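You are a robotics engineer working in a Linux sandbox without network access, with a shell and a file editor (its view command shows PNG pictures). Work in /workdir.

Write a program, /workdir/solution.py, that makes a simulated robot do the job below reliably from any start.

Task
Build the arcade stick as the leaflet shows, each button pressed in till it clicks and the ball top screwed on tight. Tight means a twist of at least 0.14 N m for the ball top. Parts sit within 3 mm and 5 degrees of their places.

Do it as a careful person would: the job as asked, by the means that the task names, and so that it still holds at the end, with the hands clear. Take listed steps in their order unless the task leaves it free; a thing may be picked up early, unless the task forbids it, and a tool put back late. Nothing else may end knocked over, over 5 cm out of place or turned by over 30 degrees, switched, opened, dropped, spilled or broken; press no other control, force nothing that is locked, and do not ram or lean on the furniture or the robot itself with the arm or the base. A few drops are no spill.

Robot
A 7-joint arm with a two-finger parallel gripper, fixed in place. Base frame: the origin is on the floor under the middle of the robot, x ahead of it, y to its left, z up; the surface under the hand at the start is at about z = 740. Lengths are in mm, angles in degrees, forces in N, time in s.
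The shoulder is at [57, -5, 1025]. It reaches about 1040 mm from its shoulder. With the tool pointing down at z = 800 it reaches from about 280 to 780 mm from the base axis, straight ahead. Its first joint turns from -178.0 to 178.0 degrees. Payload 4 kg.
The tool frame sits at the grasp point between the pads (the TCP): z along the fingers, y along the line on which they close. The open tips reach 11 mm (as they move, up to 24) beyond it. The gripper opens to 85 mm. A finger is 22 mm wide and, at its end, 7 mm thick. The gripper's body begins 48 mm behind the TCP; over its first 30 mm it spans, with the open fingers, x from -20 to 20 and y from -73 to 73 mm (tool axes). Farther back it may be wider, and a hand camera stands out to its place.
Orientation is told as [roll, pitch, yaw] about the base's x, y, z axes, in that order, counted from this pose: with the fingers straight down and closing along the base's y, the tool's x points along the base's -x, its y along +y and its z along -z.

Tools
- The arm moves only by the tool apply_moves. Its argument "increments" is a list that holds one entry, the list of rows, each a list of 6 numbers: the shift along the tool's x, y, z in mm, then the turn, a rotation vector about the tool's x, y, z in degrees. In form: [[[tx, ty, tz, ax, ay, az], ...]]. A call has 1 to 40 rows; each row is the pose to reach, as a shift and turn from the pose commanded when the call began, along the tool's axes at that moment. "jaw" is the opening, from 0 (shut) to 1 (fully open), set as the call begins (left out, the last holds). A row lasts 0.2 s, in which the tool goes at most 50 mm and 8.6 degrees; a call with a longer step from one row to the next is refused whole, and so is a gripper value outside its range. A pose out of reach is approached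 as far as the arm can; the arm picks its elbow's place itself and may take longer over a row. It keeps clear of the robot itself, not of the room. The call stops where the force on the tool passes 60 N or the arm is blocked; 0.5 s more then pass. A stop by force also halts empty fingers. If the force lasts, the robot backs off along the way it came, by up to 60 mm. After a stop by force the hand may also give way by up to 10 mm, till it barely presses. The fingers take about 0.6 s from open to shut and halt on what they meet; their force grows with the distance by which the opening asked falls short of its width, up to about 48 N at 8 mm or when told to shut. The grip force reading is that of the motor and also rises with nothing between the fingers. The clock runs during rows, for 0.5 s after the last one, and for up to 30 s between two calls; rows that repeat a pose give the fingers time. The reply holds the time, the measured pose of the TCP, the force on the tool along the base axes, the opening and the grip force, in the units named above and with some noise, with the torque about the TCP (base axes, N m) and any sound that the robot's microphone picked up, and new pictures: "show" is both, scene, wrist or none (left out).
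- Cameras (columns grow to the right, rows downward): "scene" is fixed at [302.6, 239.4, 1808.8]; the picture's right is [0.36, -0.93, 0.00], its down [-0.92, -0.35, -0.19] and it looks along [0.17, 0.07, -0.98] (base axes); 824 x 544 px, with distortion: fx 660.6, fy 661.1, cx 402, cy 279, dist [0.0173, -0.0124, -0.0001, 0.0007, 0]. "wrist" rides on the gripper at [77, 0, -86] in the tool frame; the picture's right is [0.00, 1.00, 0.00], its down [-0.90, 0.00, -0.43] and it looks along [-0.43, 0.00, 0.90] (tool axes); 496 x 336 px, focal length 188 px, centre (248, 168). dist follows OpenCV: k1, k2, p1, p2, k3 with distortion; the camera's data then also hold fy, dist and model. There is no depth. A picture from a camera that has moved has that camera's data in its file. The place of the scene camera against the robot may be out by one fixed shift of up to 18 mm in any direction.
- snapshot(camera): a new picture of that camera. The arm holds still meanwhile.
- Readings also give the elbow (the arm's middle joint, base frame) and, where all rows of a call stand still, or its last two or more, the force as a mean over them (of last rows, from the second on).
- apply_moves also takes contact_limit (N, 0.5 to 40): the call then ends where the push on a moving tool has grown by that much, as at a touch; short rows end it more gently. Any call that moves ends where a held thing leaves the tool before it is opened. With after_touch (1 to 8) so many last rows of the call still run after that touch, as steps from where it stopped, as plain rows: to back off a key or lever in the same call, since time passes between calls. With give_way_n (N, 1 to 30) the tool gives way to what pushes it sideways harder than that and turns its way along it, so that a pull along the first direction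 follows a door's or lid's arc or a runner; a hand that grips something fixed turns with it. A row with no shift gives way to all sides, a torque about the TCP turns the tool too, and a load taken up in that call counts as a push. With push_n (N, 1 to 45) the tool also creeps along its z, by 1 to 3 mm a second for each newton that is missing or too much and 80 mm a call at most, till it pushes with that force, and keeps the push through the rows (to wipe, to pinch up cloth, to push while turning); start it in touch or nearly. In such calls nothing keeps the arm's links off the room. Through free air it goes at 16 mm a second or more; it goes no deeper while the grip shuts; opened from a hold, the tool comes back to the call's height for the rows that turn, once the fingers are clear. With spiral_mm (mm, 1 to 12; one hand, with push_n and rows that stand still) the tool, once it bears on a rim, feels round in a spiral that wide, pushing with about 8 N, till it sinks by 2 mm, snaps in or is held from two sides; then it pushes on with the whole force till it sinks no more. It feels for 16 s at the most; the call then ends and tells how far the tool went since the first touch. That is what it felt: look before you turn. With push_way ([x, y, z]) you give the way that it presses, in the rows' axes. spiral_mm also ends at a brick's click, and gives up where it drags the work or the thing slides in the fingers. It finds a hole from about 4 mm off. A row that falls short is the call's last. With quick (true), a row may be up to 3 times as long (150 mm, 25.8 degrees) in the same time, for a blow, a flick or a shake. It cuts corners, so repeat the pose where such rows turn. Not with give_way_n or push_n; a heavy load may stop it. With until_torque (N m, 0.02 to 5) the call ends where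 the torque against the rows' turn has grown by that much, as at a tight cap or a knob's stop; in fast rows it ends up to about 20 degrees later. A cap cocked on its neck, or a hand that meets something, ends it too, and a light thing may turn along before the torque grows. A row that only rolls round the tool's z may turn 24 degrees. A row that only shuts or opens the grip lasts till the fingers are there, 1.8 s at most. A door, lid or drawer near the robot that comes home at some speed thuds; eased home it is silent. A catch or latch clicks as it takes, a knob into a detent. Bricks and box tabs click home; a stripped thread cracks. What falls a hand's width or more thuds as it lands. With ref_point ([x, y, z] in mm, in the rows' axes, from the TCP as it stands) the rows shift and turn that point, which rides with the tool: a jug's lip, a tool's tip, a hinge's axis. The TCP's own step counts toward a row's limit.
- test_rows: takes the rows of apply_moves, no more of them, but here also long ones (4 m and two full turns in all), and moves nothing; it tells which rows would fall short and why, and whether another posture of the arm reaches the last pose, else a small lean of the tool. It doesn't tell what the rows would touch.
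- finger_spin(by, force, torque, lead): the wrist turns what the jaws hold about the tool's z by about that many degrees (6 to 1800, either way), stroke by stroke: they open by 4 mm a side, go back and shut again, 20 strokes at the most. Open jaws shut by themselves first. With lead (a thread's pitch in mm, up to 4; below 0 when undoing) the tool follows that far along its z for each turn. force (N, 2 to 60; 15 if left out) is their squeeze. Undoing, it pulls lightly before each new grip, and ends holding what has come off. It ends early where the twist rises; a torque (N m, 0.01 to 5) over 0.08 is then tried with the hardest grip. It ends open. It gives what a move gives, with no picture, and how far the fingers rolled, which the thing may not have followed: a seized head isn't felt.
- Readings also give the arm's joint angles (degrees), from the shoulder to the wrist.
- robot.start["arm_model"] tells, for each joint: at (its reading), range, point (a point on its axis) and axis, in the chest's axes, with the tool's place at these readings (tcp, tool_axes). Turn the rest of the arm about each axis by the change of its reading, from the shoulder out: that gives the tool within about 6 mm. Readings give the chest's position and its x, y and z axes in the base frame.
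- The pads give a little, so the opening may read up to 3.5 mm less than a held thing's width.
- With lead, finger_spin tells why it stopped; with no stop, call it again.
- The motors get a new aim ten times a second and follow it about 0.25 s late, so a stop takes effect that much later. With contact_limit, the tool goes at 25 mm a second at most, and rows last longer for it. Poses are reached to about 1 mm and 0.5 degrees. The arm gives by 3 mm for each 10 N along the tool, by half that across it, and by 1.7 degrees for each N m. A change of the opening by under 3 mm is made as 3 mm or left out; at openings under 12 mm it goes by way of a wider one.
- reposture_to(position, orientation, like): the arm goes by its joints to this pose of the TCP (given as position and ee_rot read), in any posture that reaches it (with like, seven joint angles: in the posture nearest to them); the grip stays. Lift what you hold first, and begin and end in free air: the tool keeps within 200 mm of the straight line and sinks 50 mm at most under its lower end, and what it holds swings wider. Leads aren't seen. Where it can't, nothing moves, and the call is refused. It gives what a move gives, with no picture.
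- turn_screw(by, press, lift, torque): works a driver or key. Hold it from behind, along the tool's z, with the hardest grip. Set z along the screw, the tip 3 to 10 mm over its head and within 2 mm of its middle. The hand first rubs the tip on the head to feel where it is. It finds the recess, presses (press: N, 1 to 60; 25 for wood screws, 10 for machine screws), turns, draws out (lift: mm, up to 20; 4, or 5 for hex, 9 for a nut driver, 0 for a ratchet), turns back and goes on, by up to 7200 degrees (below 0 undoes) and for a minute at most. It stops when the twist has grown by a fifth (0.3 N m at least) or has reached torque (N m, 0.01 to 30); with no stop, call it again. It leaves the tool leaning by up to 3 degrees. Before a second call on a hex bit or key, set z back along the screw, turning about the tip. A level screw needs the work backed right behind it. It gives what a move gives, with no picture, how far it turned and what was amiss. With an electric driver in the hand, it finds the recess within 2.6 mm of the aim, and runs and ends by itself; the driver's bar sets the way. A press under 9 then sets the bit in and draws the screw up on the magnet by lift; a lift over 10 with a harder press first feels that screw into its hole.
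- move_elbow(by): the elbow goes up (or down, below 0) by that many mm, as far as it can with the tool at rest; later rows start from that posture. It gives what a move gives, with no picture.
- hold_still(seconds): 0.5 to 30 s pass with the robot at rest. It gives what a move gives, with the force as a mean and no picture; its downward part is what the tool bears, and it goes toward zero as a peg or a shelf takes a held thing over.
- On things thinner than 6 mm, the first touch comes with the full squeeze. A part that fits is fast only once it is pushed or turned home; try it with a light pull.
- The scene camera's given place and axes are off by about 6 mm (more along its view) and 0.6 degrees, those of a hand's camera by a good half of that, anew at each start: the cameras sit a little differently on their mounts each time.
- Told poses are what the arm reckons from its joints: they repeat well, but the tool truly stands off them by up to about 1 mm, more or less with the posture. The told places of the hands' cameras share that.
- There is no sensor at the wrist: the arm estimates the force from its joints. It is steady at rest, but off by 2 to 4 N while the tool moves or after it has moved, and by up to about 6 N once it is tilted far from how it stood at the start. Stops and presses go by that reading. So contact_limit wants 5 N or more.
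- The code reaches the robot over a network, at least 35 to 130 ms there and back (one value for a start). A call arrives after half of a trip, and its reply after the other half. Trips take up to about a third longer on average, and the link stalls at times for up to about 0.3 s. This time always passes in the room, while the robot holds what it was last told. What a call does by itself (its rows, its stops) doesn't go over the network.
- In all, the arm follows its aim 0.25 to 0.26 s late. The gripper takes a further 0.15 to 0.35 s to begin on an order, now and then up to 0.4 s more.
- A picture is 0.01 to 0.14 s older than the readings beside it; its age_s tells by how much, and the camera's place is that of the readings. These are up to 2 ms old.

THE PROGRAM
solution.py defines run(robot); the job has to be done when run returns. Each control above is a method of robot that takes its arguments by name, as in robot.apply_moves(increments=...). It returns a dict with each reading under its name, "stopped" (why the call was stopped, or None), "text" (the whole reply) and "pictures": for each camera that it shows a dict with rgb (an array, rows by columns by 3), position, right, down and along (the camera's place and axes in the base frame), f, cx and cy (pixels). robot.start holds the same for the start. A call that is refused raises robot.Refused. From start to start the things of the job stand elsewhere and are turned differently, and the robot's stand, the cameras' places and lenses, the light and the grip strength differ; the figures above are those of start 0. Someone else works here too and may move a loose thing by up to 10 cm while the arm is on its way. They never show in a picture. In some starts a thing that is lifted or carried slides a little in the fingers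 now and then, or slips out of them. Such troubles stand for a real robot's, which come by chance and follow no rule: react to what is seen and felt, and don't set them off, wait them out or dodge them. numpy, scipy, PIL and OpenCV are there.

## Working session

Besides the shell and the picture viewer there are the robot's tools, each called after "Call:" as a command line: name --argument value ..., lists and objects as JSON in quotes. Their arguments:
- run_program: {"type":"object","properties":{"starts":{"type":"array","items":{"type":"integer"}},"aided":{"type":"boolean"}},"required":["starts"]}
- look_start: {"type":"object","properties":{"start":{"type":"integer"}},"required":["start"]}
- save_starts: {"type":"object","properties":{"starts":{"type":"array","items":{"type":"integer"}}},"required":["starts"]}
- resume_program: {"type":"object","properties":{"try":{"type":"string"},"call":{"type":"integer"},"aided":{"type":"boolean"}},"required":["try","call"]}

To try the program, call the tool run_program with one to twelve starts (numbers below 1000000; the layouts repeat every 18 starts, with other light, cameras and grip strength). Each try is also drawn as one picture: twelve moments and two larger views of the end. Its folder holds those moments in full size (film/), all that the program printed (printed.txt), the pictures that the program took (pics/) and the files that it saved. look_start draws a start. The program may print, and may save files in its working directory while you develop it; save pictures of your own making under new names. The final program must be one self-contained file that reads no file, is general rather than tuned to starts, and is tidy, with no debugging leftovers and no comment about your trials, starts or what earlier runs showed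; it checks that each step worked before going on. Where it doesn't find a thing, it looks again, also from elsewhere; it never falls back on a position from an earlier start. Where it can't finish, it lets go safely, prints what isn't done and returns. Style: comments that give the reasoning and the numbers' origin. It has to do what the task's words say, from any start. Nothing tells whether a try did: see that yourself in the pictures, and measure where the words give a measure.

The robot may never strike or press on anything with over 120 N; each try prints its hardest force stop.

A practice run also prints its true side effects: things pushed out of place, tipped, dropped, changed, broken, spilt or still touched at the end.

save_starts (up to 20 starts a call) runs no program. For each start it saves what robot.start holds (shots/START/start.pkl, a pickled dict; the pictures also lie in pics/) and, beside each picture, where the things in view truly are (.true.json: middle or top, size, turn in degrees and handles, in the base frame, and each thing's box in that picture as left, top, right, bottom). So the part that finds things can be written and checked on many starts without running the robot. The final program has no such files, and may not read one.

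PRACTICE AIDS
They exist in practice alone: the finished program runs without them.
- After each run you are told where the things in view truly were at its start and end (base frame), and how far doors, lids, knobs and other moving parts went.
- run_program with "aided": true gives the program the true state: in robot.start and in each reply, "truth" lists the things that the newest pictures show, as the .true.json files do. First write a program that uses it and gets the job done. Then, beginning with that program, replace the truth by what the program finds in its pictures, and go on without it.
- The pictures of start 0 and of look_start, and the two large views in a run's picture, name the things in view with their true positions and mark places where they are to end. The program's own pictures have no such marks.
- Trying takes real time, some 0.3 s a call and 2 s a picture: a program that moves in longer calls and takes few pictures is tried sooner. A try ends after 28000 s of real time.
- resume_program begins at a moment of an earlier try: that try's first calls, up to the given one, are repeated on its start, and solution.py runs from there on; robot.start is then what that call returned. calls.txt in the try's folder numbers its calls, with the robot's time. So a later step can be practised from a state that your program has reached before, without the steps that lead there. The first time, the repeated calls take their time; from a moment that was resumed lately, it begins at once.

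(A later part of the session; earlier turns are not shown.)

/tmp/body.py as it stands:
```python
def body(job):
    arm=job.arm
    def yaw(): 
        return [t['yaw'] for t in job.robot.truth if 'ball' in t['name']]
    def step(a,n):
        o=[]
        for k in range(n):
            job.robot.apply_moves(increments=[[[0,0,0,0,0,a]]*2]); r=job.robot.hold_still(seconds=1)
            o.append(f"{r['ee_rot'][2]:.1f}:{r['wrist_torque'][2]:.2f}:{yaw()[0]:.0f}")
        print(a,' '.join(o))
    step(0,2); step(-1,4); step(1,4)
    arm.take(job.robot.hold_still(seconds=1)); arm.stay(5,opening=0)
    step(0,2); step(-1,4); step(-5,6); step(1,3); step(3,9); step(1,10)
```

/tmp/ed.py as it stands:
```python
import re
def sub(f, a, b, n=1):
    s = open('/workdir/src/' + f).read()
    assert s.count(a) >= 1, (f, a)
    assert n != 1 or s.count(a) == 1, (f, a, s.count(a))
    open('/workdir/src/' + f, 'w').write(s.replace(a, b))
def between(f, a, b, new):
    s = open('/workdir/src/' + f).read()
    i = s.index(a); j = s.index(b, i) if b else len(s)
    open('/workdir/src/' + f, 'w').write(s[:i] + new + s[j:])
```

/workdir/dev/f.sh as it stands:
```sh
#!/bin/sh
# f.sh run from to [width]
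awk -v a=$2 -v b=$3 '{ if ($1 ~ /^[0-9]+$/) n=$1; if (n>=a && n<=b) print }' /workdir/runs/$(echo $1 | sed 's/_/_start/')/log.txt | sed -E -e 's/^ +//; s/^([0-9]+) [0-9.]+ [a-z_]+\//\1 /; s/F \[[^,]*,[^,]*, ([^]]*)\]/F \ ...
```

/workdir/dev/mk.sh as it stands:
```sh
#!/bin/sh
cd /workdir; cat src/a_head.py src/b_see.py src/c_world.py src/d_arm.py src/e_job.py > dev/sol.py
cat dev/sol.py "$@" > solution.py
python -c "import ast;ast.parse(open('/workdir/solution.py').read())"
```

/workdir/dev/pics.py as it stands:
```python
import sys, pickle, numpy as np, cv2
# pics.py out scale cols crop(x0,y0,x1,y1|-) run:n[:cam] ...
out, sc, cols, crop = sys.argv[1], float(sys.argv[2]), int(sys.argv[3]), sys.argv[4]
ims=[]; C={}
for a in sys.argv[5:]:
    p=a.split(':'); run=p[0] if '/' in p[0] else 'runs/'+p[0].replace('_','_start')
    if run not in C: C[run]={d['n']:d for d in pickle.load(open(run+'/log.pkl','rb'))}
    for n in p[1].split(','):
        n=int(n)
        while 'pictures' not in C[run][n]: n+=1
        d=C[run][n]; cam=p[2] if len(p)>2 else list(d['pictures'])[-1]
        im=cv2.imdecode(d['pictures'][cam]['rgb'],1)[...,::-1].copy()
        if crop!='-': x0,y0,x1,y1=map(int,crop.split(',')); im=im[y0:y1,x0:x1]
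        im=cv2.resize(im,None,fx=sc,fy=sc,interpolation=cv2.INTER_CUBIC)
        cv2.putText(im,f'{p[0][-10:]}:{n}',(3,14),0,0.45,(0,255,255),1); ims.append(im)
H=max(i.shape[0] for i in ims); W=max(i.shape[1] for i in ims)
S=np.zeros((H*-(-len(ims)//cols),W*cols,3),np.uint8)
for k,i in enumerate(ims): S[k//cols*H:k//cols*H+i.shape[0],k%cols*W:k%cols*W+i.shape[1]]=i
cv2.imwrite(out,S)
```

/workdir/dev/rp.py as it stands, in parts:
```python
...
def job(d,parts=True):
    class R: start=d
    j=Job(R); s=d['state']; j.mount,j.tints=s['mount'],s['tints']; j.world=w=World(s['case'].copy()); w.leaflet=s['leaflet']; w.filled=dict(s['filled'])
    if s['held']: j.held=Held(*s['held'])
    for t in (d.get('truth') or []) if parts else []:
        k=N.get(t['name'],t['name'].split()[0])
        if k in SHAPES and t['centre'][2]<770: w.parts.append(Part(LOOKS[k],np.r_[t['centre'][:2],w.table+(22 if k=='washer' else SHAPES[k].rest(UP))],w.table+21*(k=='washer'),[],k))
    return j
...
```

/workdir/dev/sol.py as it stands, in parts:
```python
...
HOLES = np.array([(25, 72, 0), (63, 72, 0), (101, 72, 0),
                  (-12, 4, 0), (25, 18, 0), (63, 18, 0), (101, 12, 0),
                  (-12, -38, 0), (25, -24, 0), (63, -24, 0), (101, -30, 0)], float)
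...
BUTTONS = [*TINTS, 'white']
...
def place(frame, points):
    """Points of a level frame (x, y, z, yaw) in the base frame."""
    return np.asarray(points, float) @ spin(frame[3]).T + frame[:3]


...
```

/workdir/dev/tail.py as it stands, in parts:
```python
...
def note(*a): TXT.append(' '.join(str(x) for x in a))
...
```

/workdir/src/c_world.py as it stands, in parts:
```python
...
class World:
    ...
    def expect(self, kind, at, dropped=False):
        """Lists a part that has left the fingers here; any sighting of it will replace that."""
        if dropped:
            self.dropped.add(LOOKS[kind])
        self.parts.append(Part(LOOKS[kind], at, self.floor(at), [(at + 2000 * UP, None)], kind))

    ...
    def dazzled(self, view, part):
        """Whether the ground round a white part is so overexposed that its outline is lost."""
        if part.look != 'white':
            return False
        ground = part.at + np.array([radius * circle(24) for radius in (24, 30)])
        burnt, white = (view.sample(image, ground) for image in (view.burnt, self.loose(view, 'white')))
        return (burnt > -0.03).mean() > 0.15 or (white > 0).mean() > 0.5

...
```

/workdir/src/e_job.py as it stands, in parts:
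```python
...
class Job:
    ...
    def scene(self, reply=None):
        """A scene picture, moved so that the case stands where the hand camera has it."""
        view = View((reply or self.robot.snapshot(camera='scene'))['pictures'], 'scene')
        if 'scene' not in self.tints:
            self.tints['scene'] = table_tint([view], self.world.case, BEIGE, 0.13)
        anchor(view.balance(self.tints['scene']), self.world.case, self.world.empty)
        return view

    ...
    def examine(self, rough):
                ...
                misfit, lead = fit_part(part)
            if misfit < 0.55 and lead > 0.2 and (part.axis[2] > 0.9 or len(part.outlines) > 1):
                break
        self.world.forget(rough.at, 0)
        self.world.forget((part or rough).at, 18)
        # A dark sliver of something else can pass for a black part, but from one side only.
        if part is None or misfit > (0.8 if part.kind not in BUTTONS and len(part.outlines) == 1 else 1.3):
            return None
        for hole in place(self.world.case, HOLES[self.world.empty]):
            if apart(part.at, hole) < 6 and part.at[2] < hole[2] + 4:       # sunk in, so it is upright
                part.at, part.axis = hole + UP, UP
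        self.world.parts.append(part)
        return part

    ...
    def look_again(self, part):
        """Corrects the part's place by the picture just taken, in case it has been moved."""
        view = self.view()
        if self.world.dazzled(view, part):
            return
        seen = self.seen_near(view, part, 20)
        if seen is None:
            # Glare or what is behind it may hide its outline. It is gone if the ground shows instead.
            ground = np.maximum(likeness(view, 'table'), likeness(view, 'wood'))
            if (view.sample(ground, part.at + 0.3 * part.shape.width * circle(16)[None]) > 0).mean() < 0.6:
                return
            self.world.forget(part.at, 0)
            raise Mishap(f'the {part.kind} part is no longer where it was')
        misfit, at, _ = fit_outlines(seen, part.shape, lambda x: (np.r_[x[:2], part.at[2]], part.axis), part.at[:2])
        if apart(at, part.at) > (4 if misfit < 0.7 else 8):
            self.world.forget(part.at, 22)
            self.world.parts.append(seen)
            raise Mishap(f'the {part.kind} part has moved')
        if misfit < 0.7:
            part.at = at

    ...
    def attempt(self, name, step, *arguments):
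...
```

```bash
cd /workdir; cat dev/res.py; cat dev/drop.py; sh dev/f.sh 025_137 30 46 110; sh dev/f.sh 025_131 8 30 110 | grep -B4 -A4 INJ; grep -n INJ runs/025_start131/log.txt
```

```text
# res.py run n body.py -> dev/r_tail.py : restores the job's state of that call, then runs body(job)
from rp import *
L=log(sys.argv[1]); n=int(sys.argv[2])
s=[d for k,d in sorted(L.items()) if k<=n and 'state' in d][-1]['state']
open('/workdir/dev/r_tail.py','w').write(f'''
def _run(robot):
    job = Job(robot)
    job.mount = np.array({s['mount'].tolist()}); job.tints = {{k: np.array(v) for k, v in {({k:v.tolist() for k,v in s['tints'].items()})}.items()}}
    job.world = World(np.array({s['case'].tolist()})); job.world.leaflet = np.array({s['leaflet'].tolist()}); job.world.filled = {s['filled']}
    body(job)
def tr(job, word, at, r=40):
    return [(t['centre'], t['tilt']) for t in job.robot.truth or [] if word in t['name'] and apart(np.array(t['centre']), at) < r]
'''+open(sys.argv[3]).read())


DROP = dict(white=.3, red=.15, yellow=.15, green=.15, blue=.15, sleeve=.6, washer=.6, ball=.5)
_follow, RNG, DONE = Arm.follow, [], {}
def follow(self, poses, *a, **k):
    j = JOB[0]
    if j.held and any(f.function == 'line_up' for f in inspect.stack(0)) and id(j.held) not in DONE:
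        if not RNG: RNG.append(np.random.default_rng(int(abs(j.robot.start['position'][0]) * 10 + abs(j.robot.start['position'][1]) * 1000 + j.robot.start['pictures']['wrist']['rgb'].sum() % 1000)))
        rng = RNG[0]; step = j.undone[0]; DONE[id(j.held)] = j.held
        if step not in DONE and rng.random() < DROP[j.held.kind]:
            DONE[step] = 1
            mode = rng.choice(['move', 'move', 'move', 'lean', 'hole'])
            if mode == 'hole' and j.held.kind in BUTTONS and len(j.world.empty) > 1:
                _follow(self, poses); h = rng.choice(j.world.empty[1:])
                goal = place(j.world.case, HOLES[h] + (rng.normal() * 2, rng.normal() * 2, 36)) - self.axes @ j.held.at
                _follow(self, route(self.pose, (goal, self.axes), 30))
                self.grip = None; self.stay(3, opening=self.opening + 14); self.stay(3, opening=0)
                raise Mishap(f'INJECTED drop over hole {h}')
            n = rng.integers(1, len(poses) - 1); _follow(self, poses[:n])
            if mode == 'lean':
                at, ax = self.pose; pose = (at + 20 * UP, ax @ turn((0, 35, 0)))
                if strain(pose) < np.inf and j.world.clearance(j.body(60) @ pose[1].T + pose[0]) > 8: _follow(self, route(self.pose, pose, 20))
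                self.grip = None; self.stay(3, opening=self.opening + 14)
            else:
                self.grip = None; _follow(self, poses[n:n + 4], opening=self.opening + 14)
            self.stay(3, opening=0)
            raise Mishap(f'INJECTED drop {mode}')
    return _follow(self, poses, *a, **k)
Arm.follow = follow
30 grip/close_on/go [133.9, 561.4, 811.2] F -0.3 w 41.3  
31 close_on/feel/go [134.1, 561.6, 776.8] F 0.7 w 41.3  
32 grip/close_on/stay [134.1, 561.7, 777.2] F 1.2 w 26.9  
33 grip/rise/go [134.1, 561.2, 797.6] F -0.8 w 26.9  
GRIP white r 566 [-0.  0.  0.]
34 put_in/line_up/travel [431.4, 401.7, 843.1] F -0.5 w 26.9  
35 put_in/line_up/travel [360.9, 352.3, 845.9] F 0.0 w 26.9  
36 line_up/travel/stay [360.9, 352.6, 845.8] F -0.4 w 40.8  
37 line_up/travel/stay [360.9, 352.6, 845.8] F -0.3 w 0.0  
>>> button 2 (white): INJECTED drop over hole 8
38 rise/go [360.8, 352.0, 885.8] F -1.7 w 0.0  
39 look [455.2, 396.2, 870.2] F -1.5 w 85.1  
SHOWS_BUTTON False (1, 'white')
40 examine/look [360.6, 352.4, 875.0] F 0.1 w 85.1  
FIT_PART white [362.6 363.5 800.7] [-0.7  0.  -0.7] views 1 misfit 0.74 lead 0.11 TRUE white button d=[  0.4  
41 examine/look [386.7, 365.8, 866.5] F -0.3 w 85.1  
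42 examine/look [362.0, 363.7, 870.6] F -0.8 w 85.1  
FIT_PART white [362.2 358.6 790.6] [-0.1 -0.3  1. ] views 2 misfit 0.64 lead 0.06 TRUE white button d=[ 0.8 -1
43 examine/look [380.1, 343.6, 856.3] F 0.1 w 85.1  
44 examine/look [380.2, 343.6, 856.2] F 0.0 w 85.1  
45 grip/close_on/travel [361.8, 358.5, 859.8] F -0.9 w 70.4  
LOOK_AGAIN white [362.7 358.6 790.6] TRUE white button d=[ 0.3 -1.6 -8.6] tilt 10 yaw 93.0
46 grip/close_on/go [362.2, 358.8, 849.4] F 0.1 w 41.3  
20 put_in/line_up/travel [328.6, 312.1, 843.3] F -0.1 w 27.3  
21 put_in/line_up/travel [413.0, 358.5, 845.2] F -1.9 w 27.3  
22 line_up/travel/stay [413.1, 358.6, 845.9] F -1.9 w 42.1  
23 line_up/travel/stay [413.1, 358.6, 845.9] F -1.9 w 0.0  
>>> button 1 (white): INJECTED drop over hole 3
24 rise/go [412.4, 358.2, 886.6] F -0.4 w 0.0  
25 look [342.8, 331.4, 871.4] F 0.4 w 85.0  
SHOWS_BUTTON False (0, 'white')
26 examine/look [414.1, 358.9, 875.5] F -0.9 w 85.0  
35:>>> button 1 (white): INJECTED drop over hole 3
```

```bash
cd /workdir; cat > /tmp/body.py <<'E'
ATTEMPTS = 4
def body(job):
    job.world.note(job.scene())
    job.world.expect('white', np.array([360.8, 352, 806.]), True)
    job.attempt('b2', job.mount_button, 1, 'white')
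E
./py dev/res.py 025_137 38 /tmp/body.py; sh dev/mk.sh dev/tail.py dev/r_tail.py
```

```text
(no output)
```

Call:
resume_program --try "025_start137" --call 38 --aided true

```text
start 137: the program ran to its end; ended at 170 s after 30 calls; force stops 0; side effects: none; picture: runs/026_start137/film.png
truly, at the start (base frame, mm): arcade stick case middle [360.0, 389.0, 784.0], turned -45.0 degrees; shaft sleeve middle [232.0, 518.0, 753.0], turned -111.0 degrees; dust washer middle [217.0, 685.0, 762.0], turned -6.0 degrees; red button middle [532.0, 192.0, 752.0], turned 74.0 degrees; yellow button middle [597.0, 315.0, 752.0], turned -82.0 degrees; green button middle [648.0, 11.0, 752.0], turned 164.0 degrees; blue button middle [691.0, 168.0, 752.0], turned -7.0 degrees; green button middle [472.0, 107.0, 752.0], turned 23.0 degrees; blue button middle [348.0, 187.0, 752.0], turned -20.0 degrees; red button middle [598.0, 59.0, 752.0], turned -6.0 degrees; yellow button middle [641.0, 243.0, 752.0], turned -164.0 degrees; white button middle [272.0, 255.0, 752.0], turned 83.0 degrees; white button middle [44.0, 657.0, 752.0], turned -52.0 degrees; white button middle [135.0, 560.0, 752.0], turned -175.0 degrees; ball top middle [129.0, 765.0, 756.0], turned 31.0 degrees
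truly, at the end (base frame, mm): arcade stick case middle [360.0, 389.0, 784.0], turned -45.0 degrees; shaft sleeve middle [232.0, 518.0, 753.0], turned -111.0 degrees; dust washer middle [217.0, 685.0, 762.0], turned -6.0 degrees; yellow button middle [597.0, 315.0, 752.0], turned -82.0 degrees; green button middle [648.0, 11.0, 752.0], turned 164.0 degrees; blue button middle [691.0, 168.0, 752.0], turned -7.0 degrees; blue button middle [348.0, 187.0, 752.0], turned -20.0 degrees; yellow button middle [641.0, 243.0, 752.0], turned -164.0 degrees; white button middle [429.0, 422.0, 787.0], turned 86.0 degrees; white button middle [456.0, 395.0, 787.0], turned -36.0 degrees; white button middle [363.0, 357.0, 782.0], turned 93.0 degrees; ball top middle [129.0, 765.0, 756.0], turned 31.0 degrees; leaflet middle [579.0, 583.0, 873.0], turned -42.0 degrees; peg block middle [217.0, 685.0, 752.0], turned -6.0 degrees
7 b2: the white part has moved
```

```bash
cd /workdir; sh dev/f.sh 026_137 0 14 150; ./py dev/pics.py /tmp/a.png 3 4 190,100,310,220 026_137:2,3,4,7
```

```text
2 examine/look [361.2, 352.1, 875.8] F -0.5 w 85.1  
FIT_PART white [362.6 363.5 800.7] [-0.7  0.  -0.7] views 1 misfit 0.76 lead 0.09 TRUE white button d=[  0.4  -6.5 -18.7] tilt 10 yaw 93.0
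3 examine/look [386.8, 365.4, 866.2] F -0.1 w 85.1  
4 examine/look [363.0, 363.8, 870.4] F -0.3 w 85.1  
FIT_PART white [362.1 359.2 791.2] [ 0.4 -0.4  0.8] views 2 misfit 0.63 lead 0.03 TRUE white button d=[ 0.9 -2.2 -9.2] tilt 10 yaw 93.0
5 examine/look [381.0, 343.9, 856.5] F -0.7 w 85.1  
6 examine/look [380.8, 344.1, 856.7] F -0.8 w 85.1  
7 grip/close_on/travel [360.8, 356.1, 860.7] F -0.1 w 70.1  
>>> b2: the white part has moved
8 recover/rise/go [360.2, 355.7, 901.3] F -1.2 w 70.1  
9 mount_button/look [455.6, 396.3, 870.3] F 0.7 w 85.1  
SHOWS_BUTTON False (1, 'white')
10 examine/look [219.5, 415.6, 879.4] F -1.8 w 85.1  
11 examine/look [74.4, 669.2, 826.6] F -0.3 w 85.1  
FIT_PART white [ 42.5 657.  757.6] [0. 0. 1.] views 1 misfit 0.36 lead 0.18 TRUE white button d=[ 1.5 -0.  -5.6] tilt 0 yaw -52.0
12 examine/look [19.1, 662.6, 822.8] F -1.0 w 85.1  
FIT_PART white [ 43.2 657.  757.6] [0. 0. 1.] views 2 misfit 0.62 lead 0.21 TRUE white button d=[ 0.8 -0.  -5.6] tilt 0 yaw -52.0
13 examine/look [42.8, 657.5, 827.1] F -1.4 w 85.1  
FIT_PART white [ 42.6 657.4 757.6] [0. 0. 1.] views 3 misfit 0.60 lead 0.19 TRUE white button d=[ 1.4 -0.4 -5.6] tilt 0 yaw -52.0
FIT_PART white [ 42.3 657.4 757.6] [0. 0. 1.] views 2 misfit 0.41 lead 0.26 TRUE white button d=[ 1.7 -0.4 -5.6] tilt 0 yaw -52.0
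14 grip/close_on/travel [43.0, 657.9, 820.9] F -0.6 w 70.1  
LOOK_AGAIN white [ 42.8 657.3 757.6] TRUE white button d=[ 1.2 -0.3 -5.6] tilt 0 yaw -52.0
```

View /tmp/a.png

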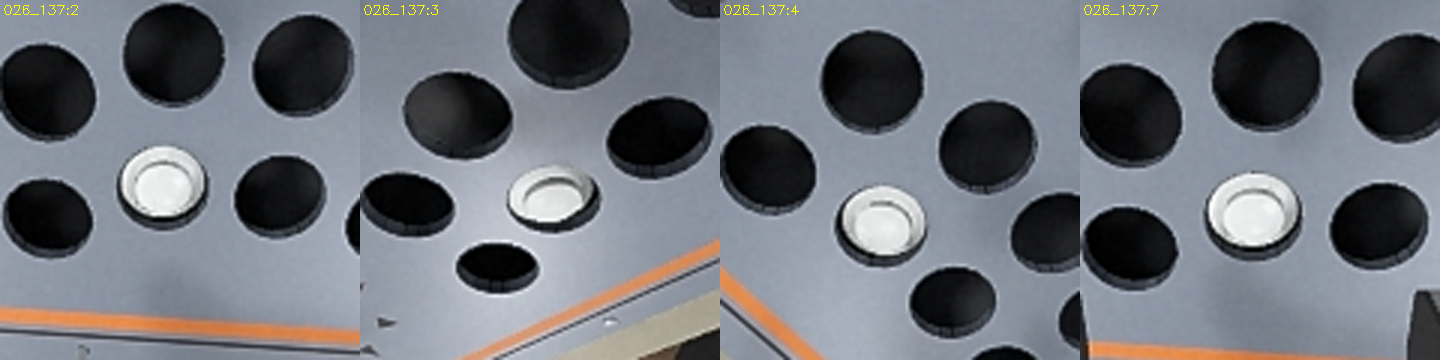

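```bash
cd /workdir; cat > /tmp/e.py <<'E'
import sys; sys.path.insert(0,'/tmp')
from ed import *
sub('e_job.py', "        if self.world.dazzled(view, part):\n", "        if self.world.dazzled(view, part) or part.flat and part.kind in BUTTONS:       # no outline to go by\n")
E
python /tmp/e.py; sh dev/mk.sh dev/tail.py dev/r_tail.py
```

```text
(no output)
```

Call:
resume_program --try "025_start137" --call 38 --aided true

```text
start 137: the program ran to its end; ended at 191 s after 38 calls; force stops 0; side effects: none; picture: runs/027_start137/film.png
truly, at the start (base frame, mm): arcade stick case middle [360.0, 389.0, 784.0], turned -45.0 degrees; shaft sleeve middle [232.0, 518.0, 753.0], turned -111.0 degrees; dust washer middle [217.0, 685.0, 762.0], turned -6.0 degrees; red button middle [532.0, 192.0, 752.0], turned 74.0 degrees; yellow button middle [597.0, 315.0, 752.0], turned -82.0 degrees; green button middle [648.0, 11.0, 752.0], turned 164.0 degrees; blue button middle [691.0, 168.0, 752.0], turned -7.0 degrees; green button middle [472.0, 107.0, 752.0], turned 23.0 degrees; blue button middle [348.0, 187.0, 752.0], turned -20.0 degrees; red button middle [598.0, 59.0, 752.0], turned -6.0 degrees; yellow button middle [641.0, 243.0, 752.0], turned -164.0 degrees; white button middle [272.0, 255.0, 752.0], turned 83.0 degrees; white button middle [44.0, 657.0, 752.0], turned -52.0 degrees; white button middle [135.0, 560.0, 752.0], turned -175.0 degrees; ball top middle [129.0, 765.0, 756.0], turned 31.0 degrees
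truly, at the end (base frame, mm): arcade stick case middle [361.0, 389.0, 784.0], turned -45.0 degrees; shaft sleeve middle [232.0, 518.0, 753.0], turned -111.0 degrees; dust washer middle [217.0, 685.0, 762.0], turned -6.0 degrees; red button middle [532.0, 192.0, 752.0], turned 74.0 degrees; yellow button middle [597.0, 315.0, 752.0], turned -82.0 degrees; green button middle [648.0, 11.0, 752.0], turned 164.0 degrees; blue button middle [691.0, 168.0, 752.0], turned -7.0 degrees; blue button middle [348.0, 187.0, 752.0], turned -20.0 degrees; red button middle [598.0, 59.0, 752.0], turned -6.0 degrees; yellow button middle [641.0, 243.0, 752.0], turned -164.0 degrees; white button middle [429.0, 422.0, 787.0], turned 86.0 degrees; white button middle [44.0, 657.0, 752.0], turned -52.0 degrees; white button middle [362.0, 356.0, 781.0], turned 90.0 degrees; ball top middle [129.0, 765.0, 756.0], turned 31.0 degrees; leaflet middle [579.0, 583.0, 873.0], turned -42.0 degrees; peg block middle [217.0, 685.0, 752.0], turned -6.0 degrees
12 b2: the fingers missed the white part
19 b2: the white part has moved
26 b2: the white part has moved
38 b2: the fingers missed the white part
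38 Traceback (most recent call last):
  File "solution.py", line 1817, in run
    try: _run(Proxy(robot))
         ~~~~^^^^^^^^^^^^^^
  File "solution.py", line 1826, in _run
    body(job)
    ~~~~^^^^^
  File "solution.py", line 1833, in body
    job.attempt('b2', job.mount_button, 1, 'white')
    ~~~~~~~~~~~^^^^^^^^^^^^^^^^^^^^^^^^^^^^^^^^^^^^
  File "solution.py", line 1721, in attempt
    raise Unfinished(f'{name} failed {ATTEMPTS} times')
<run_path>.Unfinished: b2 failed 4 times
```

```bash
cd /workdir; sh dev/f.sh 027_137 0 44 130
```

```text
2 examine/look [361.1, 352.3, 875.4] F -0.5 w 85.1  
FIT_PART white [362.6 363.5 800.7] [-0.7  0.  -0.7] views 1 misfit 0.76 lead 0.08 TRUE white button d=[  0.4  -6.5 -18.7] tilt 10 
3 examine/look [360.3, 387.6, 866.5] F -0.5 w 85.1  
FIT_PART white [354.2 349.5 762.4] [-0.3 -0.3 -0.9] views 2 misfit 2.27 lead 0.07 TRUE white button d=[ 8.8  7.5 19.6] tilt 10 yaw
FIT_PART white [362.6 363.5 800.7] [-0.7  0.  -0.7] views 1 misfit 0.76 lead 0.08 TRUE white button d=[  0.4  -6.5 -18.7] tilt 10 
4 examine/look [362.6, 363.8, 870.8] F -0.5 w 85.1  
FIT_PART white [363.  358.9 791.2] [ 0.3 -0.5  0.8] views 2 misfit 0.63 lead 0.07 TRUE white button d=[ 0.  -1.9 -9.2] tilt 10 yaw
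5 examine/look [382.0, 343.1, 857.0] F 0.3 w 85.1  
6 grip/close_on/travel [360.8, 356.1, 860.7] F 0.1 w 70.4  
LOOK_AGAIN white [360.4 356.  791.5] TRUE white button d=[ 2.6  1.  -9.5] tilt 10 yaw 93.0
7 grip/close_on/go [360.4, 355.7, 850.3] F 0.4 w 41.3  
8 close_on/feel/go [361.2, 355.7, 815.6] F 8.3 w 41.6  
9 close_on/push/stay [361.2, 355.7, 815.6] F 8.1 w 41.6  
10 close_on/push/stay [361.0, 357.2, 818.2] F 7.2 w 0.0  
11 grip/close_on/stay [361.0, 357.2, 818.2] F 7.1 w 0.0  
12 close_on/open/stay [360.8, 357.1, 818.5] F -1.0 w 41.3  
>>> b2: the fingers missed the white part
13 recover/rise/go [360.7, 356.3, 854.5] F -1.6 w 41.3  
14 mount_button/look [455.4, 396.5, 869.0] F -1.1 w 84.8  
SHOWS_BUTTON False (1, 'white')
15 examine/look [359.9, 355.9, 860.5] F -1.2 w 84.8  
FIT_PART white [362.2 363.4 800.7] [-0.7 -0.1 -0.7] views 1 misfit 0.79 lead 0.06 TRUE white button d=[ -1.2  -7.4 -19.7] tilt 0 y
16 examine/look [385.8, 366.1, 865.9] F -0.8 w 84.8  
17 examine_from_above/look [4.2, 416.8, 936.7] F -0.4 w 84.8  
CALIBRATE [0.0, 0.39, 1.53, -0.76, -0.09, 0.03] [375.9 391.3 791.5 -45.1] 0.10 1
19 grip/close_on/travel [355.0, 354.2, 871.7] F -0.9 w 70.7  
>>> b2: the white part has moved
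20 recover/rise/go [355.3, 354.3, 911.7] F -1.8 w 70.7  
21 mount_button/look [455.2, 396.3, 869.9] F 0.2 w 85.1  
SHOWS_BUTTON False (1, 'white')
22 examine/look [367.8, 354.9, 879.0] F -0.4 w 85.1  
FIT_PART white [367.4 363.2 809.6] [0. 0. 1.] views 1 misfit 0.79 lead 0.04 TRUE white button d=[ -6.4  -7.2 -28.6] tilt 0 yaw 91.
23 examine/look [391.7, 364.9, 874.7] F -0.3 w 85.1  
24 examine_from_above/look [5.1, 414.5, 938.6] F 0.0 w 85.1  
CALIBRATE [-0.0, 0.42, 1.72, -0.73, -0.08, 0.02] [376.4 391.4 791.6 -45.1] 0.09 1
26 grip/close_on/travel [354.9, 353.6, 873.0] F 0.1 w 70.4  
>>> b2: the white part has moved
27 recover/rise/go [354.7, 353.7, 913.0] F -0.5 w 70.4  
28 mount_button/look [455.4, 396.3, 870.1] F -0.3 w 85.1  
SHOWS_BUTTON False (1, 'white')
29 examine/look [357.7, 363.0, 879.6] F 0.2 w 85.1  
FIT_PART white [361.4 362.8 800.7] [-0.6 -0.2 -0.7] views 1 misfit 0.78 lead 0.03 TRUE white button d=[ -0.4  -6.8 -19.7] tilt 0 y
30 examine/look [358.5, 386.8, 866.3] F 0.0 w 85.1  
31 examine/look [361.5, 363.0, 871.1] F -0.1 w 85.1  
FIT_PART white [359.4 355.9 783.1] [-0.4 -0.3 -0.9] views 2 misfit 0.46 lead 0.22 TRUE white button d=[ 1.6  0.1 -2.1] tilt 0 yaw 
32 grip/close_on/travel [360.1, 355.9, 860.7] F -1.3 w 70.4  
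LOOK_AGAIN white [360.4 356.  791.5] TRUE white button d=[  0.6   0.  -10.5] tilt 0 yaw 91.0
33 grip/close_on/go [360.5, 356.0, 849.9] F -0.9 w 41.3  
34 close_on/feel/go [361.3, 355.4, 815.6] F 0.0 w 41.3 TOUCH
35 close_on/push/stay [361.6, 355.6, 815.5] F 7.3 w 41.6  
36 close_on/push/stay [361.9, 357.9, 818.2] F 8.2 w 0.0  
37 grip/close_on/stay [361.9, 357.9, 818.2] F 8.5 w 0.0  
38 close_on/open/stay [362.0, 357.9, 818.5] F -0.8 w 40.8  
>>> b2: the fingers missed the white part
>>> Traceback (most recent call last):
File "solution.py", line 1817, in run
try: _run(Proxy(robot))
~~~~^^^^^^^^^^^^^^
File "solution.py", line 1826, in _run
body(job)
~~~~^^^^^
File "solution.py", line 1833, in body
job.attempt('b2', job.mount_button, 1, 'white')
~~~~~~~~~~~^^^^^^^^^^^^^^^^^^^^^^^^^^^^^^^^^^^^
File "solution.py", line 1721, in attempt
raise Unfinished(f'{name} failed {ATTEMPTS} times')
<run_path>.Unfinished: b2 failed 4 times
```

```bash
cd /workdir; cat > /tmp/e.py <<'E'
import sys; sys.path.insert(0,'/tmp')
from ed import *
sub('e_job.py', "        if self.world.dazzled(view, part) or part.flat and part.kind in BUTTONS:       # no outline to go by\n", "        if self.world.dazzled(view, part):\n")
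between('e_job.py', "        for hole in place(self.world.case, HOLES[self.world.empty]):", "        self.world.parts.append(part)\n        return part", "")
E
python /tmp/e.py; sh dev/mk.sh dev/tail.py
```

```text
(no output)
```

Call:
run_program --starts '[28,63,8,39,24,48,32,21,64,23]' --aided true

```text
start 28: the program ran to its end; ended at 812 s after 272 calls; force stops 0; side effects: none; picture: runs/028_start28/film.png
truly, at the start (base frame, mm): arcade stick case middle [474.0, 456.0, 784.0], turned -166.0 degrees; shaft sleeve middle [145.0, 691.0, 753.0], turned 61.0 degrees; dust washer middle [369.0, 740.0, 762.0], turned -49.0 degrees; red button middle [862.0, 284.0, 752.0], turned -69.0 degrees; yellow button middle [771.0, 161.0, 752.0], turned 176.0 degrees; green button middle [769.0, 471.0, 752.0], turned 40.0 degrees; blue button middle [711.0, 76.0, 752.0], turned 46.0 degrees; green button middle [791.0, 363.0, 752.0], turned -5.0 degrees; blue button middle [571.0, 226.0, 752.0], turned 50.0 degrees; red button middle [652.0, 122.0, 752.0], turned 2.0 degrees; yellow button middle [685.0, 373.0, 752.0], turned -159.0 degrees; white button middle [248.0, 667.0, 752.0], turned 43.0 degrees; white button middle [162.0, 774.0, 752.0], turned -99.0 degrees; white button middle [314.0, 595.0, 752.0], turned 92.0 degrees; ball top middle [236.0, 518.0, 757.0], turned -163.0 degrees; peg block middle [369.0, 740.0, 752.0], turned -49.0 degrees
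truly, at the end (base frame, mm): arcade stick case middle [475.0, 456.0, 784.0], turned -166.0 degrees; shaft sleeve middle [561.0, 490.0, 805.0], turned 29.0 degrees; dust washer middle [560.0, 490.0, 793.0], turned -70.0 degrees; red button middle [408.0, 464.0, 787.0], turned 121.0 degrees; yellow button middle [369.0, 460.0, 787.0], turned 136.0 degrees; green button middle [418.0, 423.0, 787.0], turned 86.0 degrees; blue button middle [444.0, 473.0, 787.0], turned 113.0 degrees; green button middle [477.0, 496.0, 787.0], turned 27.0 degrees; blue button middle [380.0, 420.0, 787.0], turned 58.0 degrees; red button middle [487.0, 455.0, 787.0], turned 36.0 degrees; yellow button middle [455.0, 432.0, 787.0], turned -117.0 degrees; white button middle [431.0, 371.0, 787.0], turned 14.0 degrees; white button middle [394.0, 361.0, 787.0], turned -165.0 degrees; white button middle [468.0, 380.0, 787.0], turned 71.0 degrees; ball top middle [561.0, 490.0, 836.0], turned -179.0 degrees; leaflet middle [753.0, 709.0, 873.0], turned -44.0 degrees
272 The arcade stick is built.

start 63: the program ran to its end; ended at 735 s after 249 calls; force stops 0; side effects: none; picture: runs/028_start63/film.png
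truly, at the start (base frame, mm): arcade stick case middle [436.0, 380.0, 784.0], turned 53.0 degrees; shaft sleeve middle [208.0, 577.0, 753.0], turned -70.0 degrees; dust washer middle [212.0, 690.0, 762.0], turned -34.0 degrees; red button middle [611.0, 320.0, 752.0], turned 139.0 degrees; yellow button middle [722.0, 241.0, 752.0], turned 62.0 degrees; green button middle [637.0, 58.0, 752.0], turned -115.0 degrees; blue button middle [531.0, 159.0, 752.0], turned -48.0 degrees; green button middle [568.0, 215.0, 752.0], turned -59.0 degrees; blue button middle [473.0, 191.0, 752.0], turned -135.0 degrees; red button middle [644.0, 203.0, 752.0], turned 134.0 degrees; yellow button middle [584.0, 139.0, 752.0], turned 127.0 degrees; white button middle [368.0, 537.0, 752.0], turned -99.0 degrees; white button middle [84.0, 599.0, 752.0], turned 136.0 degrees; white button middle [435.0, 720.0, 752.0], turned 166.0 degrees; ball top middle [65.0, 671.0, 757.0], turned -130.0 degrees
truly, at the end (base frame, mm): arcade stick case middle [436.0, 380.0, 784.0], turned 53.0 degrees; shaft sleeve middle [390.0, 299.0, 805.0], turned -105.0 degrees; dust washer middle [391.0, 299.0, 793.0], turned -65.0 degrees; red button middle [426.0, 373.0, 787.0], turned 156.0 degrees; green button middle [459.0, 348.0, 787.0], turned -120.0 degrees; blue button middle [470.0, 386.0, 787.0], turned 39.0 degrees; green button middle [459.0, 441.0, 787.0], turned -29.0 degrees; red button middle [493.0, 416.0, 787.0], turned 131.0 degrees; yellow button middle [437.0, 411.0, 787.0], turned 166.0 degrees; white button middle [393.0, 443.0, 787.0], turned -168.0 degrees; white button middle [416.0, 473.0, 787.0], turned 149.0 degrees; ball top middle [391.0, 299.0, 836.0], turned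 -171.0 degrees; leaflet middle [728.0, 598.0, 873.0], turned -37.0 degrees; peg block middle [212.0, 690.0, 752.0], turned -34.0 degrees
249 The arcade stick is built.

start 8: the program ran to its end; ended at 764 s after 262 calls; force stops 0; side effects: none; picture: runs/028_start8/film.png
truly, at the start (base frame, mm): arcade stick case middle [480.0, -80.0, 784.0], turned -90.0 degrees; shaft sleeve middle [596.0, 129.0, 753.0], turned 23.0 degrees; dust washer middle [473.0, 187.0, 762.0], turned -79.0 degrees; red button middle [556.0, -388.0, 752.0], turned -153.0 degrees; yellow button middle [394.0, -386.0, 752.0], turned -160.0 degrees; green button middle [330.0, -417.0, 752.0], turned 160.0 degrees; blue button middle [357.0, -502.0, 752.0], turned 114.0 degrees; green button middle [474.0, -295.0, 752.0], turned -71.0 degrees; blue button middle [482.0, -472.0, 752.0], turned 37.0 degrees; red button middle [624.0, -149.0, 752.0], turned -104.0 degrees; yellow button middle [335.0, -188.0, 752.0], turned 107.0 degrees; white button middle [649.0, -50.0, 752.0], turned -19.0 degrees; white button middle [688.0, 195.0, 752.0], turned -60.0 degrees; white button middle [351.0, 252.0, 752.0], turned 104.0 degrees; ball top middle [325.0, 137.0, 757.0], turned -101.0 degrees; peg block middle [473.0, 187.0, 752.0], turned -79.0 degrees
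truly, at the end (base frame, mm): arcade stick case middle [480.0, -80.0, 784.0], turned -90.0 degrees; shaft sleeve middle [468.0, 12.0, 805.0], turned 8.0 degrees; dust washer middle [468.0, 12.0, 793.0], turned -98.0 degrees; red button middle [456.0, -143.0, 787.0], turned -128.0 degrees; yellow button middle [450.0, -181.0, 787.0], turned -62.0 degrees; green button middle [442.0, -68.0, 787.0], turned -156.0 degrees; blue button middle [456.0, -105.0, 787.0], turned 141.0 degrees; green button middle [498.0, -143.0, 787.0], turned -96.0 degrees; blue button middle [492.0, -181.0, 787.0], turned 10.0 degrees; red button middle [484.0, -68.0, 787.0], turned -103.0 degrees; yellow button middle [498.0, -105.0, 787.0], turned 70.0 degrees; white button middle [552.0, -105.0, 787.0], turned -27.0 degrees; white button middle [552.0, -143.0, 787.0], turned -138.0 degrees; white button middle [552.0, -181.0, 787.0], turned 2.0 degrees; ball top middle [468.0, 12.0, 836.0], turned -126.0 degrees; peg block middle [473.0, 187.0, 752.0], turned -79.0 degrees
262 The arcade stick is built.

start 39: the program ran to its end; ended at 728 s after 247 calls; force stops 0; side effects: none; picture: runs/028_start39/film.png
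truly, at the start (base frame, mm): arcade stick case middle [499.0, 374.0, 784.0], turned 128.0 degrees; shaft sleeve middle [237.0, 693.0, 753.0], turned 21.0 degrees; dust washer middle [312.0, 602.0, 762.0], turned -40.0 degrees; red button middle [615.0, 207.0, 752.0], turned -107.0 degrees; yellow button middle [686.0, 183.0, 752.0], turned -124.0 degrees; green button middle [594.0, 112.0, 752.0], turned -73.0 degrees; blue button middle [644.0, 70.0, 752.0], turned -3.0 degrees; green button middle [429.0, 201.0, 752.0], turned 112.0 degrees; blue button middle [773.0, 153.0, 752.0], turned 6.0 degrees; red button middle [580.0, 3.0, 752.0], turned -77.0 degrees; yellow button middle [665.0, 253.0, 752.0], turned 88.0 degrees; white button middle [190.0, 604.0, 752.0], turned 37.0 degrees; white button middle [336.0, 278.0, 752.0], turned -34.0 degrees; white button middle [194.0, 529.0, 752.0], turned 58.0 degrees; ball top middle [255.0, 385.0, 757.0], turned -38.0 degrees; peg block middle [312.0, 602.0, 752.0], turned -40.0 degrees
truly, at the end (base frame, mm): arcade stick case middle [499.0, 374.0, 784.0], turned 128.0 degrees; shaft sleeve middle [565.0, 309.0, 805.0], turned -77.0 degrees; dust washer middle [565.0, 309.0, 793.0], turned -78.0 degrees; red button middle [503.0, 362.0, 787.0], turned -37.0 degrees; yellow button middle [460.0, 472.0, 787.0], turned -57.0 degrees; green button middle [536.0, 388.0, 787.0], turned -46.0 degrees; blue button middle [427.0, 446.0, 787.0], turned 80.0 degrees; green button middle [446.0, 412.0, 787.0], turned -172.0 degrees; blue button middle [502.0, 408.0, 787.0], turned -5.0 degrees; red button middle [479.0, 438.0, 787.0], turned 10.0 degrees; yellow button middle [469.0, 382.0, 787.0], turned 103.0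 degrees; white button middle [403.0, 379.0, 787.0], turned 59.0 degrees; white button middle [427.0, 349.0, 787.0], turned -43.0 degrees; white button middle [380.0, 409.0, 787.0], turned 75.0 degrees; ball top middle [565.0, 309.0, 836.0], turned -69.0 degrees; leaflet middle [743.0, 472.0, 873.0], turned -44.0 degrees
247 The arcade stick is built.

start 24: the program ran to its end; ended at 755 s after 266 calls; force stops 0; side effects: none; picture: runs/028_start24/film.png
truly, at the start (base frame, mm): arcade stick case middle [546.0, 337.0, 784.0], turned 31.0 degrees; shaft sleeve middle [171.0, 512.0, 753.0], turned 98.0 degrees; dust washer middle [352.0, 539.0, 762.0], turned -51.0 degrees; red button middle [788.0, 336.0, 752.0], turned -27.0 degrees; yellow button middle [741.0, 195.0, 752.0], turned 128.0 degrees; green button middle [822.0, 220.0, 752.0], turned 70.0 degrees; blue button middle [704.0, 105.0, 752.0], turned -56.0 degrees; green button middle [555.0, 91.0, 752.0], turned 124.0 degrees; blue button middle [773.0, 140.0, 752.0], turned -41.0 degrees; red button middle [625.0, 144.0, 752.0], turned 83.0 degrees; yellow button middle [763.0, 59.0, 752.0], turned 72.0 degrees; white button middle [392.0, 656.0, 752.0], turned -70.0 degrees; white button middle [535.0, 572.0, 752.0], turned -74.0 degrees; white button middle [251.0, 423.0, 752.0], turned 16.0 degrees; ball top middle [196.0, 565.0, 757.0], turned -143.0 degrees
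truly, at the end (base frame, mm): arcade stick case middle [546.0, 337.0, 784.0], turned 31.0 degrees; shaft sleeve middle [473.0, 279.0, 805.0], turned 56.0 degrees; dust washer middle [473.0, 278.0, 793.0], turned -81.0 degrees; red button middle [612.0, 348.0, 787.0], turned 5.0 degrees; yellow button middle [558.0, 365.0, 787.0], turned 150.0 degrees; green button middle [555.0, 298.0, 787.0], turned 129.0 degrees; green button middle [591.0, 384.0, 787.0], turned 98.0 degrees; blue button middle [580.0, 329.0, 787.0], turned 36.0 degrees; red button middle [534.0, 334.0, 787.0], turned 105.0 degrees; yellow button middle [648.0, 363.0, 787.0], turned 50.0 degrees; white button middle [531.0, 411.0, 787.0], turned -76.0 degrees; white button middle [563.0, 431.0, 787.0], turned -11.0 degrees; ball top middle [473.0, 279.0, 836.0], turned 173.0 degrees; peg block middle [352.0, 539.0, 752.0], turned -51.0 degrees; leaflet middle [782.0, 573.0, 873.0], turned -39.0 degrees
266 The arcade stick is built.

start 48: the program ran to its end; ended at 868 s after 295 calls; force stops 0; side effects: none; picture: runs/028_start48/film.png
truly, at the start (base frame, mm): arcade stick case middle [496.0, 366.0, 784.0], turned -63.0 degrees; shaft sleeve middle [169.0, 622.0, 753.0], turned 143.0 degrees; dust washer middle [290.0, 606.0, 762.0], turned -30.0 degrees; red button middle [845.0, 191.0, 752.0], turned 149.0 degrees; yellow button middle [599.0, 155.0, 752.0], turned 43.0 degrees; green button middle [730.0, 247.0, 752.0], turned -149.0 degrees; blue button middle [862.0, 95.0, 752.0], turned 70.0 degrees; green button middle [648.0, 51.0, 752.0], turned -108.0 degrees; blue button middle [854.0, 301.0, 752.0], turned 40.0 degrees; red button middle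 [770.0, 140.0, 752.0], turned -94.0 degrees; yellow button middle [646.0, 200.0, 752.0], turned 136.0 degrees; white button middle [458.0, 771.0, 752.0], turned 0.0 degrees; white button middle [230.0, 736.0, 752.0], turned 48.0 degrees; white button middle [448.0, 621.0, 752.0], turned -100.0 degrees; ball top middle [396.0, 660.0, 757.0], turned 169.0 degrees
truly, at the end (base frame, mm): arcade stick case middle [496.0, 366.0, 784.0], turned -63.0 degrees; shaft sleeve middle [443.0, 442.0, 805.0], turned 147.0 degrees; dust washer middle [443.0, 442.0, 793.0], turned -56.0 degrees; red button middle [503.0, 299.0, 787.0], turned -163.0 degrees; yellow button middle [515.0, 262.0, 787.0], turned 104.0 degrees; green button middle [540.0, 318.0, 787.0], turned -88.0 degrees; blue button middle [552.0, 281.0, 787.0], turned 123.0 degrees; green button middle [456.0, 359.0, 787.0], turned -73.0 degrees; blue button middle [486.0, 333.0, 787.0], turned 61.0 degrees; red button middle [494.0, 379.0, 787.0], turned -57.0 degrees; yellow button middle [523.0, 352.0, 787.0], turned 103.0 degrees; white button middle [588.0, 342.0, 787.0], turned -29.0 degrees; white button middle [606.0, 309.0, 787.0], turned 48.0 degrees; white button middle [571.0, 376.0, 787.0], turned -103.0 degrees; ball top middle [443.0, 443.0, 836.0], turned 155.0 degrees; peg block middle [290.0, 606.0, 752.0], turned -30.0 degrees
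295 The arcade stick is built.

start 32: the program ran to its end; ended at 831 s after 286 calls; force stops 0; side effects: none; picture: runs/028_start32/film.png
truly, at the start (base frame, mm): arcade stick case middle [396.0, 424.0, 784.0], turned -45.0 degrees; shaft sleeve middle [107.0, 665.0, 753.0], turned 27.0 degrees; dust washer middle [235.0, 672.0, 762.0], turned -56.0 degrees; red button middle [464.0, 157.0, 752.0], turned -128.0 degrees; yellow button middle [284.0, 312.0, 752.0], turned 179.0 degrees; green button middle [728.0, 371.0, 752.0], turned -169.0 degrees; blue button middle [348.0, 256.0, 752.0], turned 109.0 degrees; green button middle [565.0, 293.0, 752.0], turned 58.0 degrees; blue button middle [669.0, 420.0, 752.0], turned -111.0 degrees; red button middle [702.0, 120.0, 752.0], turned 154.0 degrees; yellow button middle [632.0, 268.0, 752.0], turned -128.0 degrees; white button middle [233.0, 374.0, 752.0], turned 126.0 degrees; ball top middle [229.0, 841.0, 756.0], turned 128.0 degrees; peg block middle [235.0, 672.0, 752.0], turned -56.0 degrees; leaflet middle [554.0, 740.0, 873.0], turned -50.0 degrees
truly, at the end (base frame, mm): arcade stick case middle [395.0, 422.0, 784.0], turned -46.0 degrees; shaft sleeve middle [322.0, 480.0, 805.0], turned 5.0 degrees; dust washer middle [322.0, 480.0, 793.0], turned -65.0 degrees; red button middle [422.0, 360.0, 787.0], turned -165.0 degrees; yellow button middle [425.0, 417.0, 787.0], turned 125.0 degrees; green button middle [359.0, 404.0, 787.0], turned -138.0 degrees; blue button middle [474.0, 358.0, 787.0], turned 173.0 degrees; green button middle [452.0, 390.0, 787.0], turned 38.0 degrees; blue button middle [395.0, 387.0, 787.0], turned -130.0 degrees; red button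 middle [390.0, 433.0, 787.0], turned -165.0 degrees; yellow button middle [444.0, 329.0, 787.0], turned -67.0 degrees; white button middle [517.0, 400.0, 787.0], turned 92.0 degrees; white button middle [464.0, 454.0, 787.0], turned 115.0 degrees; white button middle [491.0, 427.0, 787.0], turned 64.0 degrees; ball top middle [322.0, 480.0, 836.0], turned 11.0 degrees; peg block middle [235.0, 672.0, 752.0], turned -56.0 degrees
286 The arcade stick is built.

start 21: the program ran to its end; ended at 752 s after 250 calls; force stops 0; side effects: none; picture: runs/028_start21/film.png
truly, at the start (base frame, mm): arcade stick case middle [499.0, 374.0, 784.0], turned 128.0 degrees; shaft sleeve middle [237.0, 693.0, 753.0], turned 21.0 degrees; dust washer middle [312.0, 602.0, 762.0], turned -40.0 degrees; red button middle [615.0, 207.0, 752.0], turned -107.0 degrees; yellow button middle [686.0, 183.0, 752.0], turned -124.0 degrees; green button middle [594.0, 112.0, 752.0], turned -73.0 degrees; blue button middle [644.0, 70.0, 752.0], turned -3.0 degrees; green button middle [429.0, 201.0, 752.0], turned 112.0 degrees; blue button middle [773.0, 153.0, 752.0], turned 6.0 degrees; red button middle [580.0, 3.0, 752.0], turned -77.0 degrees; yellow button middle [665.0, 253.0, 752.0], turned 88.0 degrees; white button middle [190.0, 604.0, 752.0], turned 37.0 degrees; white button middle [336.0, 278.0, 752.0], turned -34.0 degrees; white button middle [194.0, 529.0, 752.0], turned 58.0 degrees; ball top middle [255.0, 385.0, 757.0], turned -38.0 degrees
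truly, at the end (base frame, mm): arcade stick case middle [499.0, 374.0, 784.0], turned 128.0 degrees; shaft sleeve middle [566.0, 309.0, 805.0], turned -75.0 degrees; dust washer middle [565.0, 309.0, 793.0], turned -78.0 degrees; red button middle [503.0, 362.0, 787.0], turned -36.0 degrees; yellow button middle [470.0, 382.0, 787.0], turned -138.0 degrees; green button middle [536.0, 388.0, 787.0], turned -38.0 degrees; blue button middle [427.0, 446.0, 787.0], turned 81.0 degrees; green button middle [446.0, 412.0, 787.0], turned -172.0 degrees; blue button middle [503.0, 408.0, 787.0], turned -12.0 degrees; red button middle [479.0, 438.0, 787.0], turned 10.0 degrees; yellow button middle [460.0, 472.0, 787.0], turned -157.0 degrees; white button middle [380.0, 409.0, 787.0], turned 55.0 degrees; white button middle [427.0, 349.0, 787.0], turned -42.0 degrees; white button middle [404.0, 379.0, 787.0], turned 72.0 degrees; ball top middle [565.0, 309.0, 836.0], turned -69.0 degrees; leaflet middle [743.0, 472.0, 873.0], turned -44.0 degrees
250 The arcade stick is built.

start 64: the program ran to its end; ended at 860 s after 289 calls; force stops 0; side effects: none; picture: runs/028_start64/film.png
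truly, at the start (base frame, mm): arcade stick case middle [474.0, 456.0, 784.0], turned -166.0 degrees; shaft sleeve middle [145.0, 691.0, 753.0], turned 61.0 degrees; dust washer middle [369.0, 740.0, 762.0], turned -49.0 degrees; red button middle [862.0, 285.0, 752.0], turned -69.0 degrees; yellow button middle [771.0, 161.0, 752.0], turned 176.0 degrees; green button middle [769.0, 471.0, 752.0], turned 40.0 degrees; blue button middle [711.0, 76.0, 752.0], turned 46.0 degrees; green button middle [791.0, 363.0, 752.0], turned -5.0 degrees; blue button middle [571.0, 227.0, 752.0], turned 50.0 degrees; red button middle [652.0, 123.0, 752.0], turned 2.0 degrees; yellow button middle [685.0, 373.0, 752.0], turned -159.0 degrees; white button middle [248.0, 667.0, 752.0], turned 43.0 degrees; white button middle [161.0, 774.0, 752.0], turned -99.0 degrees; white button middle [314.0, 595.0, 752.0], turned 92.0 degrees; ball top middle [236.0, 518.0, 757.0], turned -163.0 degrees
truly, at the end (base frame, mm): arcade stick case middle [474.0, 456.0, 784.0], turned -166.0 degrees; shaft sleeve middle [560.0, 490.0, 805.0], turned 33.0 degrees; dust washer middle [560.0, 490.0, 793.0], turned -69.0 degrees; red button middle [407.0, 464.0, 787.0], turned 114.0 degrees; yellow button middle [369.0, 460.0, 787.0], turned 136.0 degrees; green button middle [418.0, 423.0, 787.0], turned 81.0 degrees; blue button middle [444.0, 473.0, 787.0], turned 100.0 degrees; green button middle [477.0, 496.0, 787.0], turned 29.0 degrees; blue button middle [379.0, 420.0, 787.0], turned 64.0 degrees; red button middle [487.0, 455.0, 787.0], turned 44.0 degrees; yellow button middle [455.0, 432.0, 787.0], turned -127.0 degrees; white button middle [431.0, 371.0, 787.0], turned 14.0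 degrees; white button middle [394.0, 362.0, 787.0], turned -170.0 degrees; white button middle [468.0, 380.0, 787.0], turned 70.0 degrees; ball top middle [561.0, 490.0, 836.0], turned 81.0 degrees; leaflet middle [753.0, 709.0, 873.0], turned -44.0 degrees
289 The arcade stick is built.

start 23: the program ran to its end; ended at 865 s after 280 calls; force stops 0; side effects: none; picture: runs/028_start23/film.png
truly, at the start (base frame, mm): arcade stick case middle [409.0, 369.0, 784.0], turned 139.0 degrees; shaft sleeve middle [296.0, 701.0, 753.0], turned 143.0 degrees; dust washer middle [283.0, 651.0, 762.0], turned -45.0 degrees; red button middle [669.0, 199.0, 752.0], turned 134.0 degrees; yellow button middle [616.0, 411.0, 752.0], turned -91.0 degrees; green button middle [538.0, 516.0, 752.0], turned 60.0 degrees; blue button middle [790.0, 363.0, 752.0], turned 160.0 degrees; green button middle [857.0, 192.0, 752.0], turned -80.0 degrees; blue button middle [592.0, 238.0, 752.0], turned 66.0 degrees; red button middle [555.0, 185.0, 752.0], turned 116.0 degrees; yellow button middle [615.0, 158.0, 752.0], turned 153.0 degrees; white button middle [268.0, 826.0, 752.0], turned 126.0 degrees; white button middle [156.0, 640.0, 752.0], turned -60.0 degrees; white button middle [197.0, 583.0, 752.0], turned 166.0 degrees; ball top middle [291.0, 556.0, 757.0], turned -46.0 degrees
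truly, at the end (base frame, mm): arcade stick case middle [409.0, 369.0, 784.0], turned 139.0 degrees; shaft sleeve middle [485.0, 317.0, 805.0], turned 137.0 degrees; dust washer middle [485.0, 317.0, 793.0], turned -70.0 degrees; red button middle [377.0, 429.0, 787.0], turned -64.0 degrees; yellow button middle [378.0, 372.0, 787.0], turned -113.0 degrees; green button middle [349.0, 398.0, 787.0], turned 133.0 degrees; blue button middle [406.0, 404.0, 787.0], turned 150.0 degrees; green button middle [443.0, 390.0, 787.0], turned -79.0 degrees; blue button middle [325.0, 427.0, 787.0], turned 139.0 degrees; red button middle [415.0, 358.0, 787.0], turned 132.0 degrees; yellow button middle [353.0, 459.0, 787.0], turned -137.0 degrees; white button middle [285.0, 382.0, 787.0], turned -147.0 degrees; white button middle [314.0, 357.0, 787.0], turned -37.0 degrees; white button middle [342.0, 332.0, 787.0], turned 126.0 degrees; ball top middle [485.0, 317.0, 836.0], turned -31.0 degrees; leaflet middle [716.0, 680.0, 873.0], turned -35.0 degrees
280 The arcade stick is built.
```

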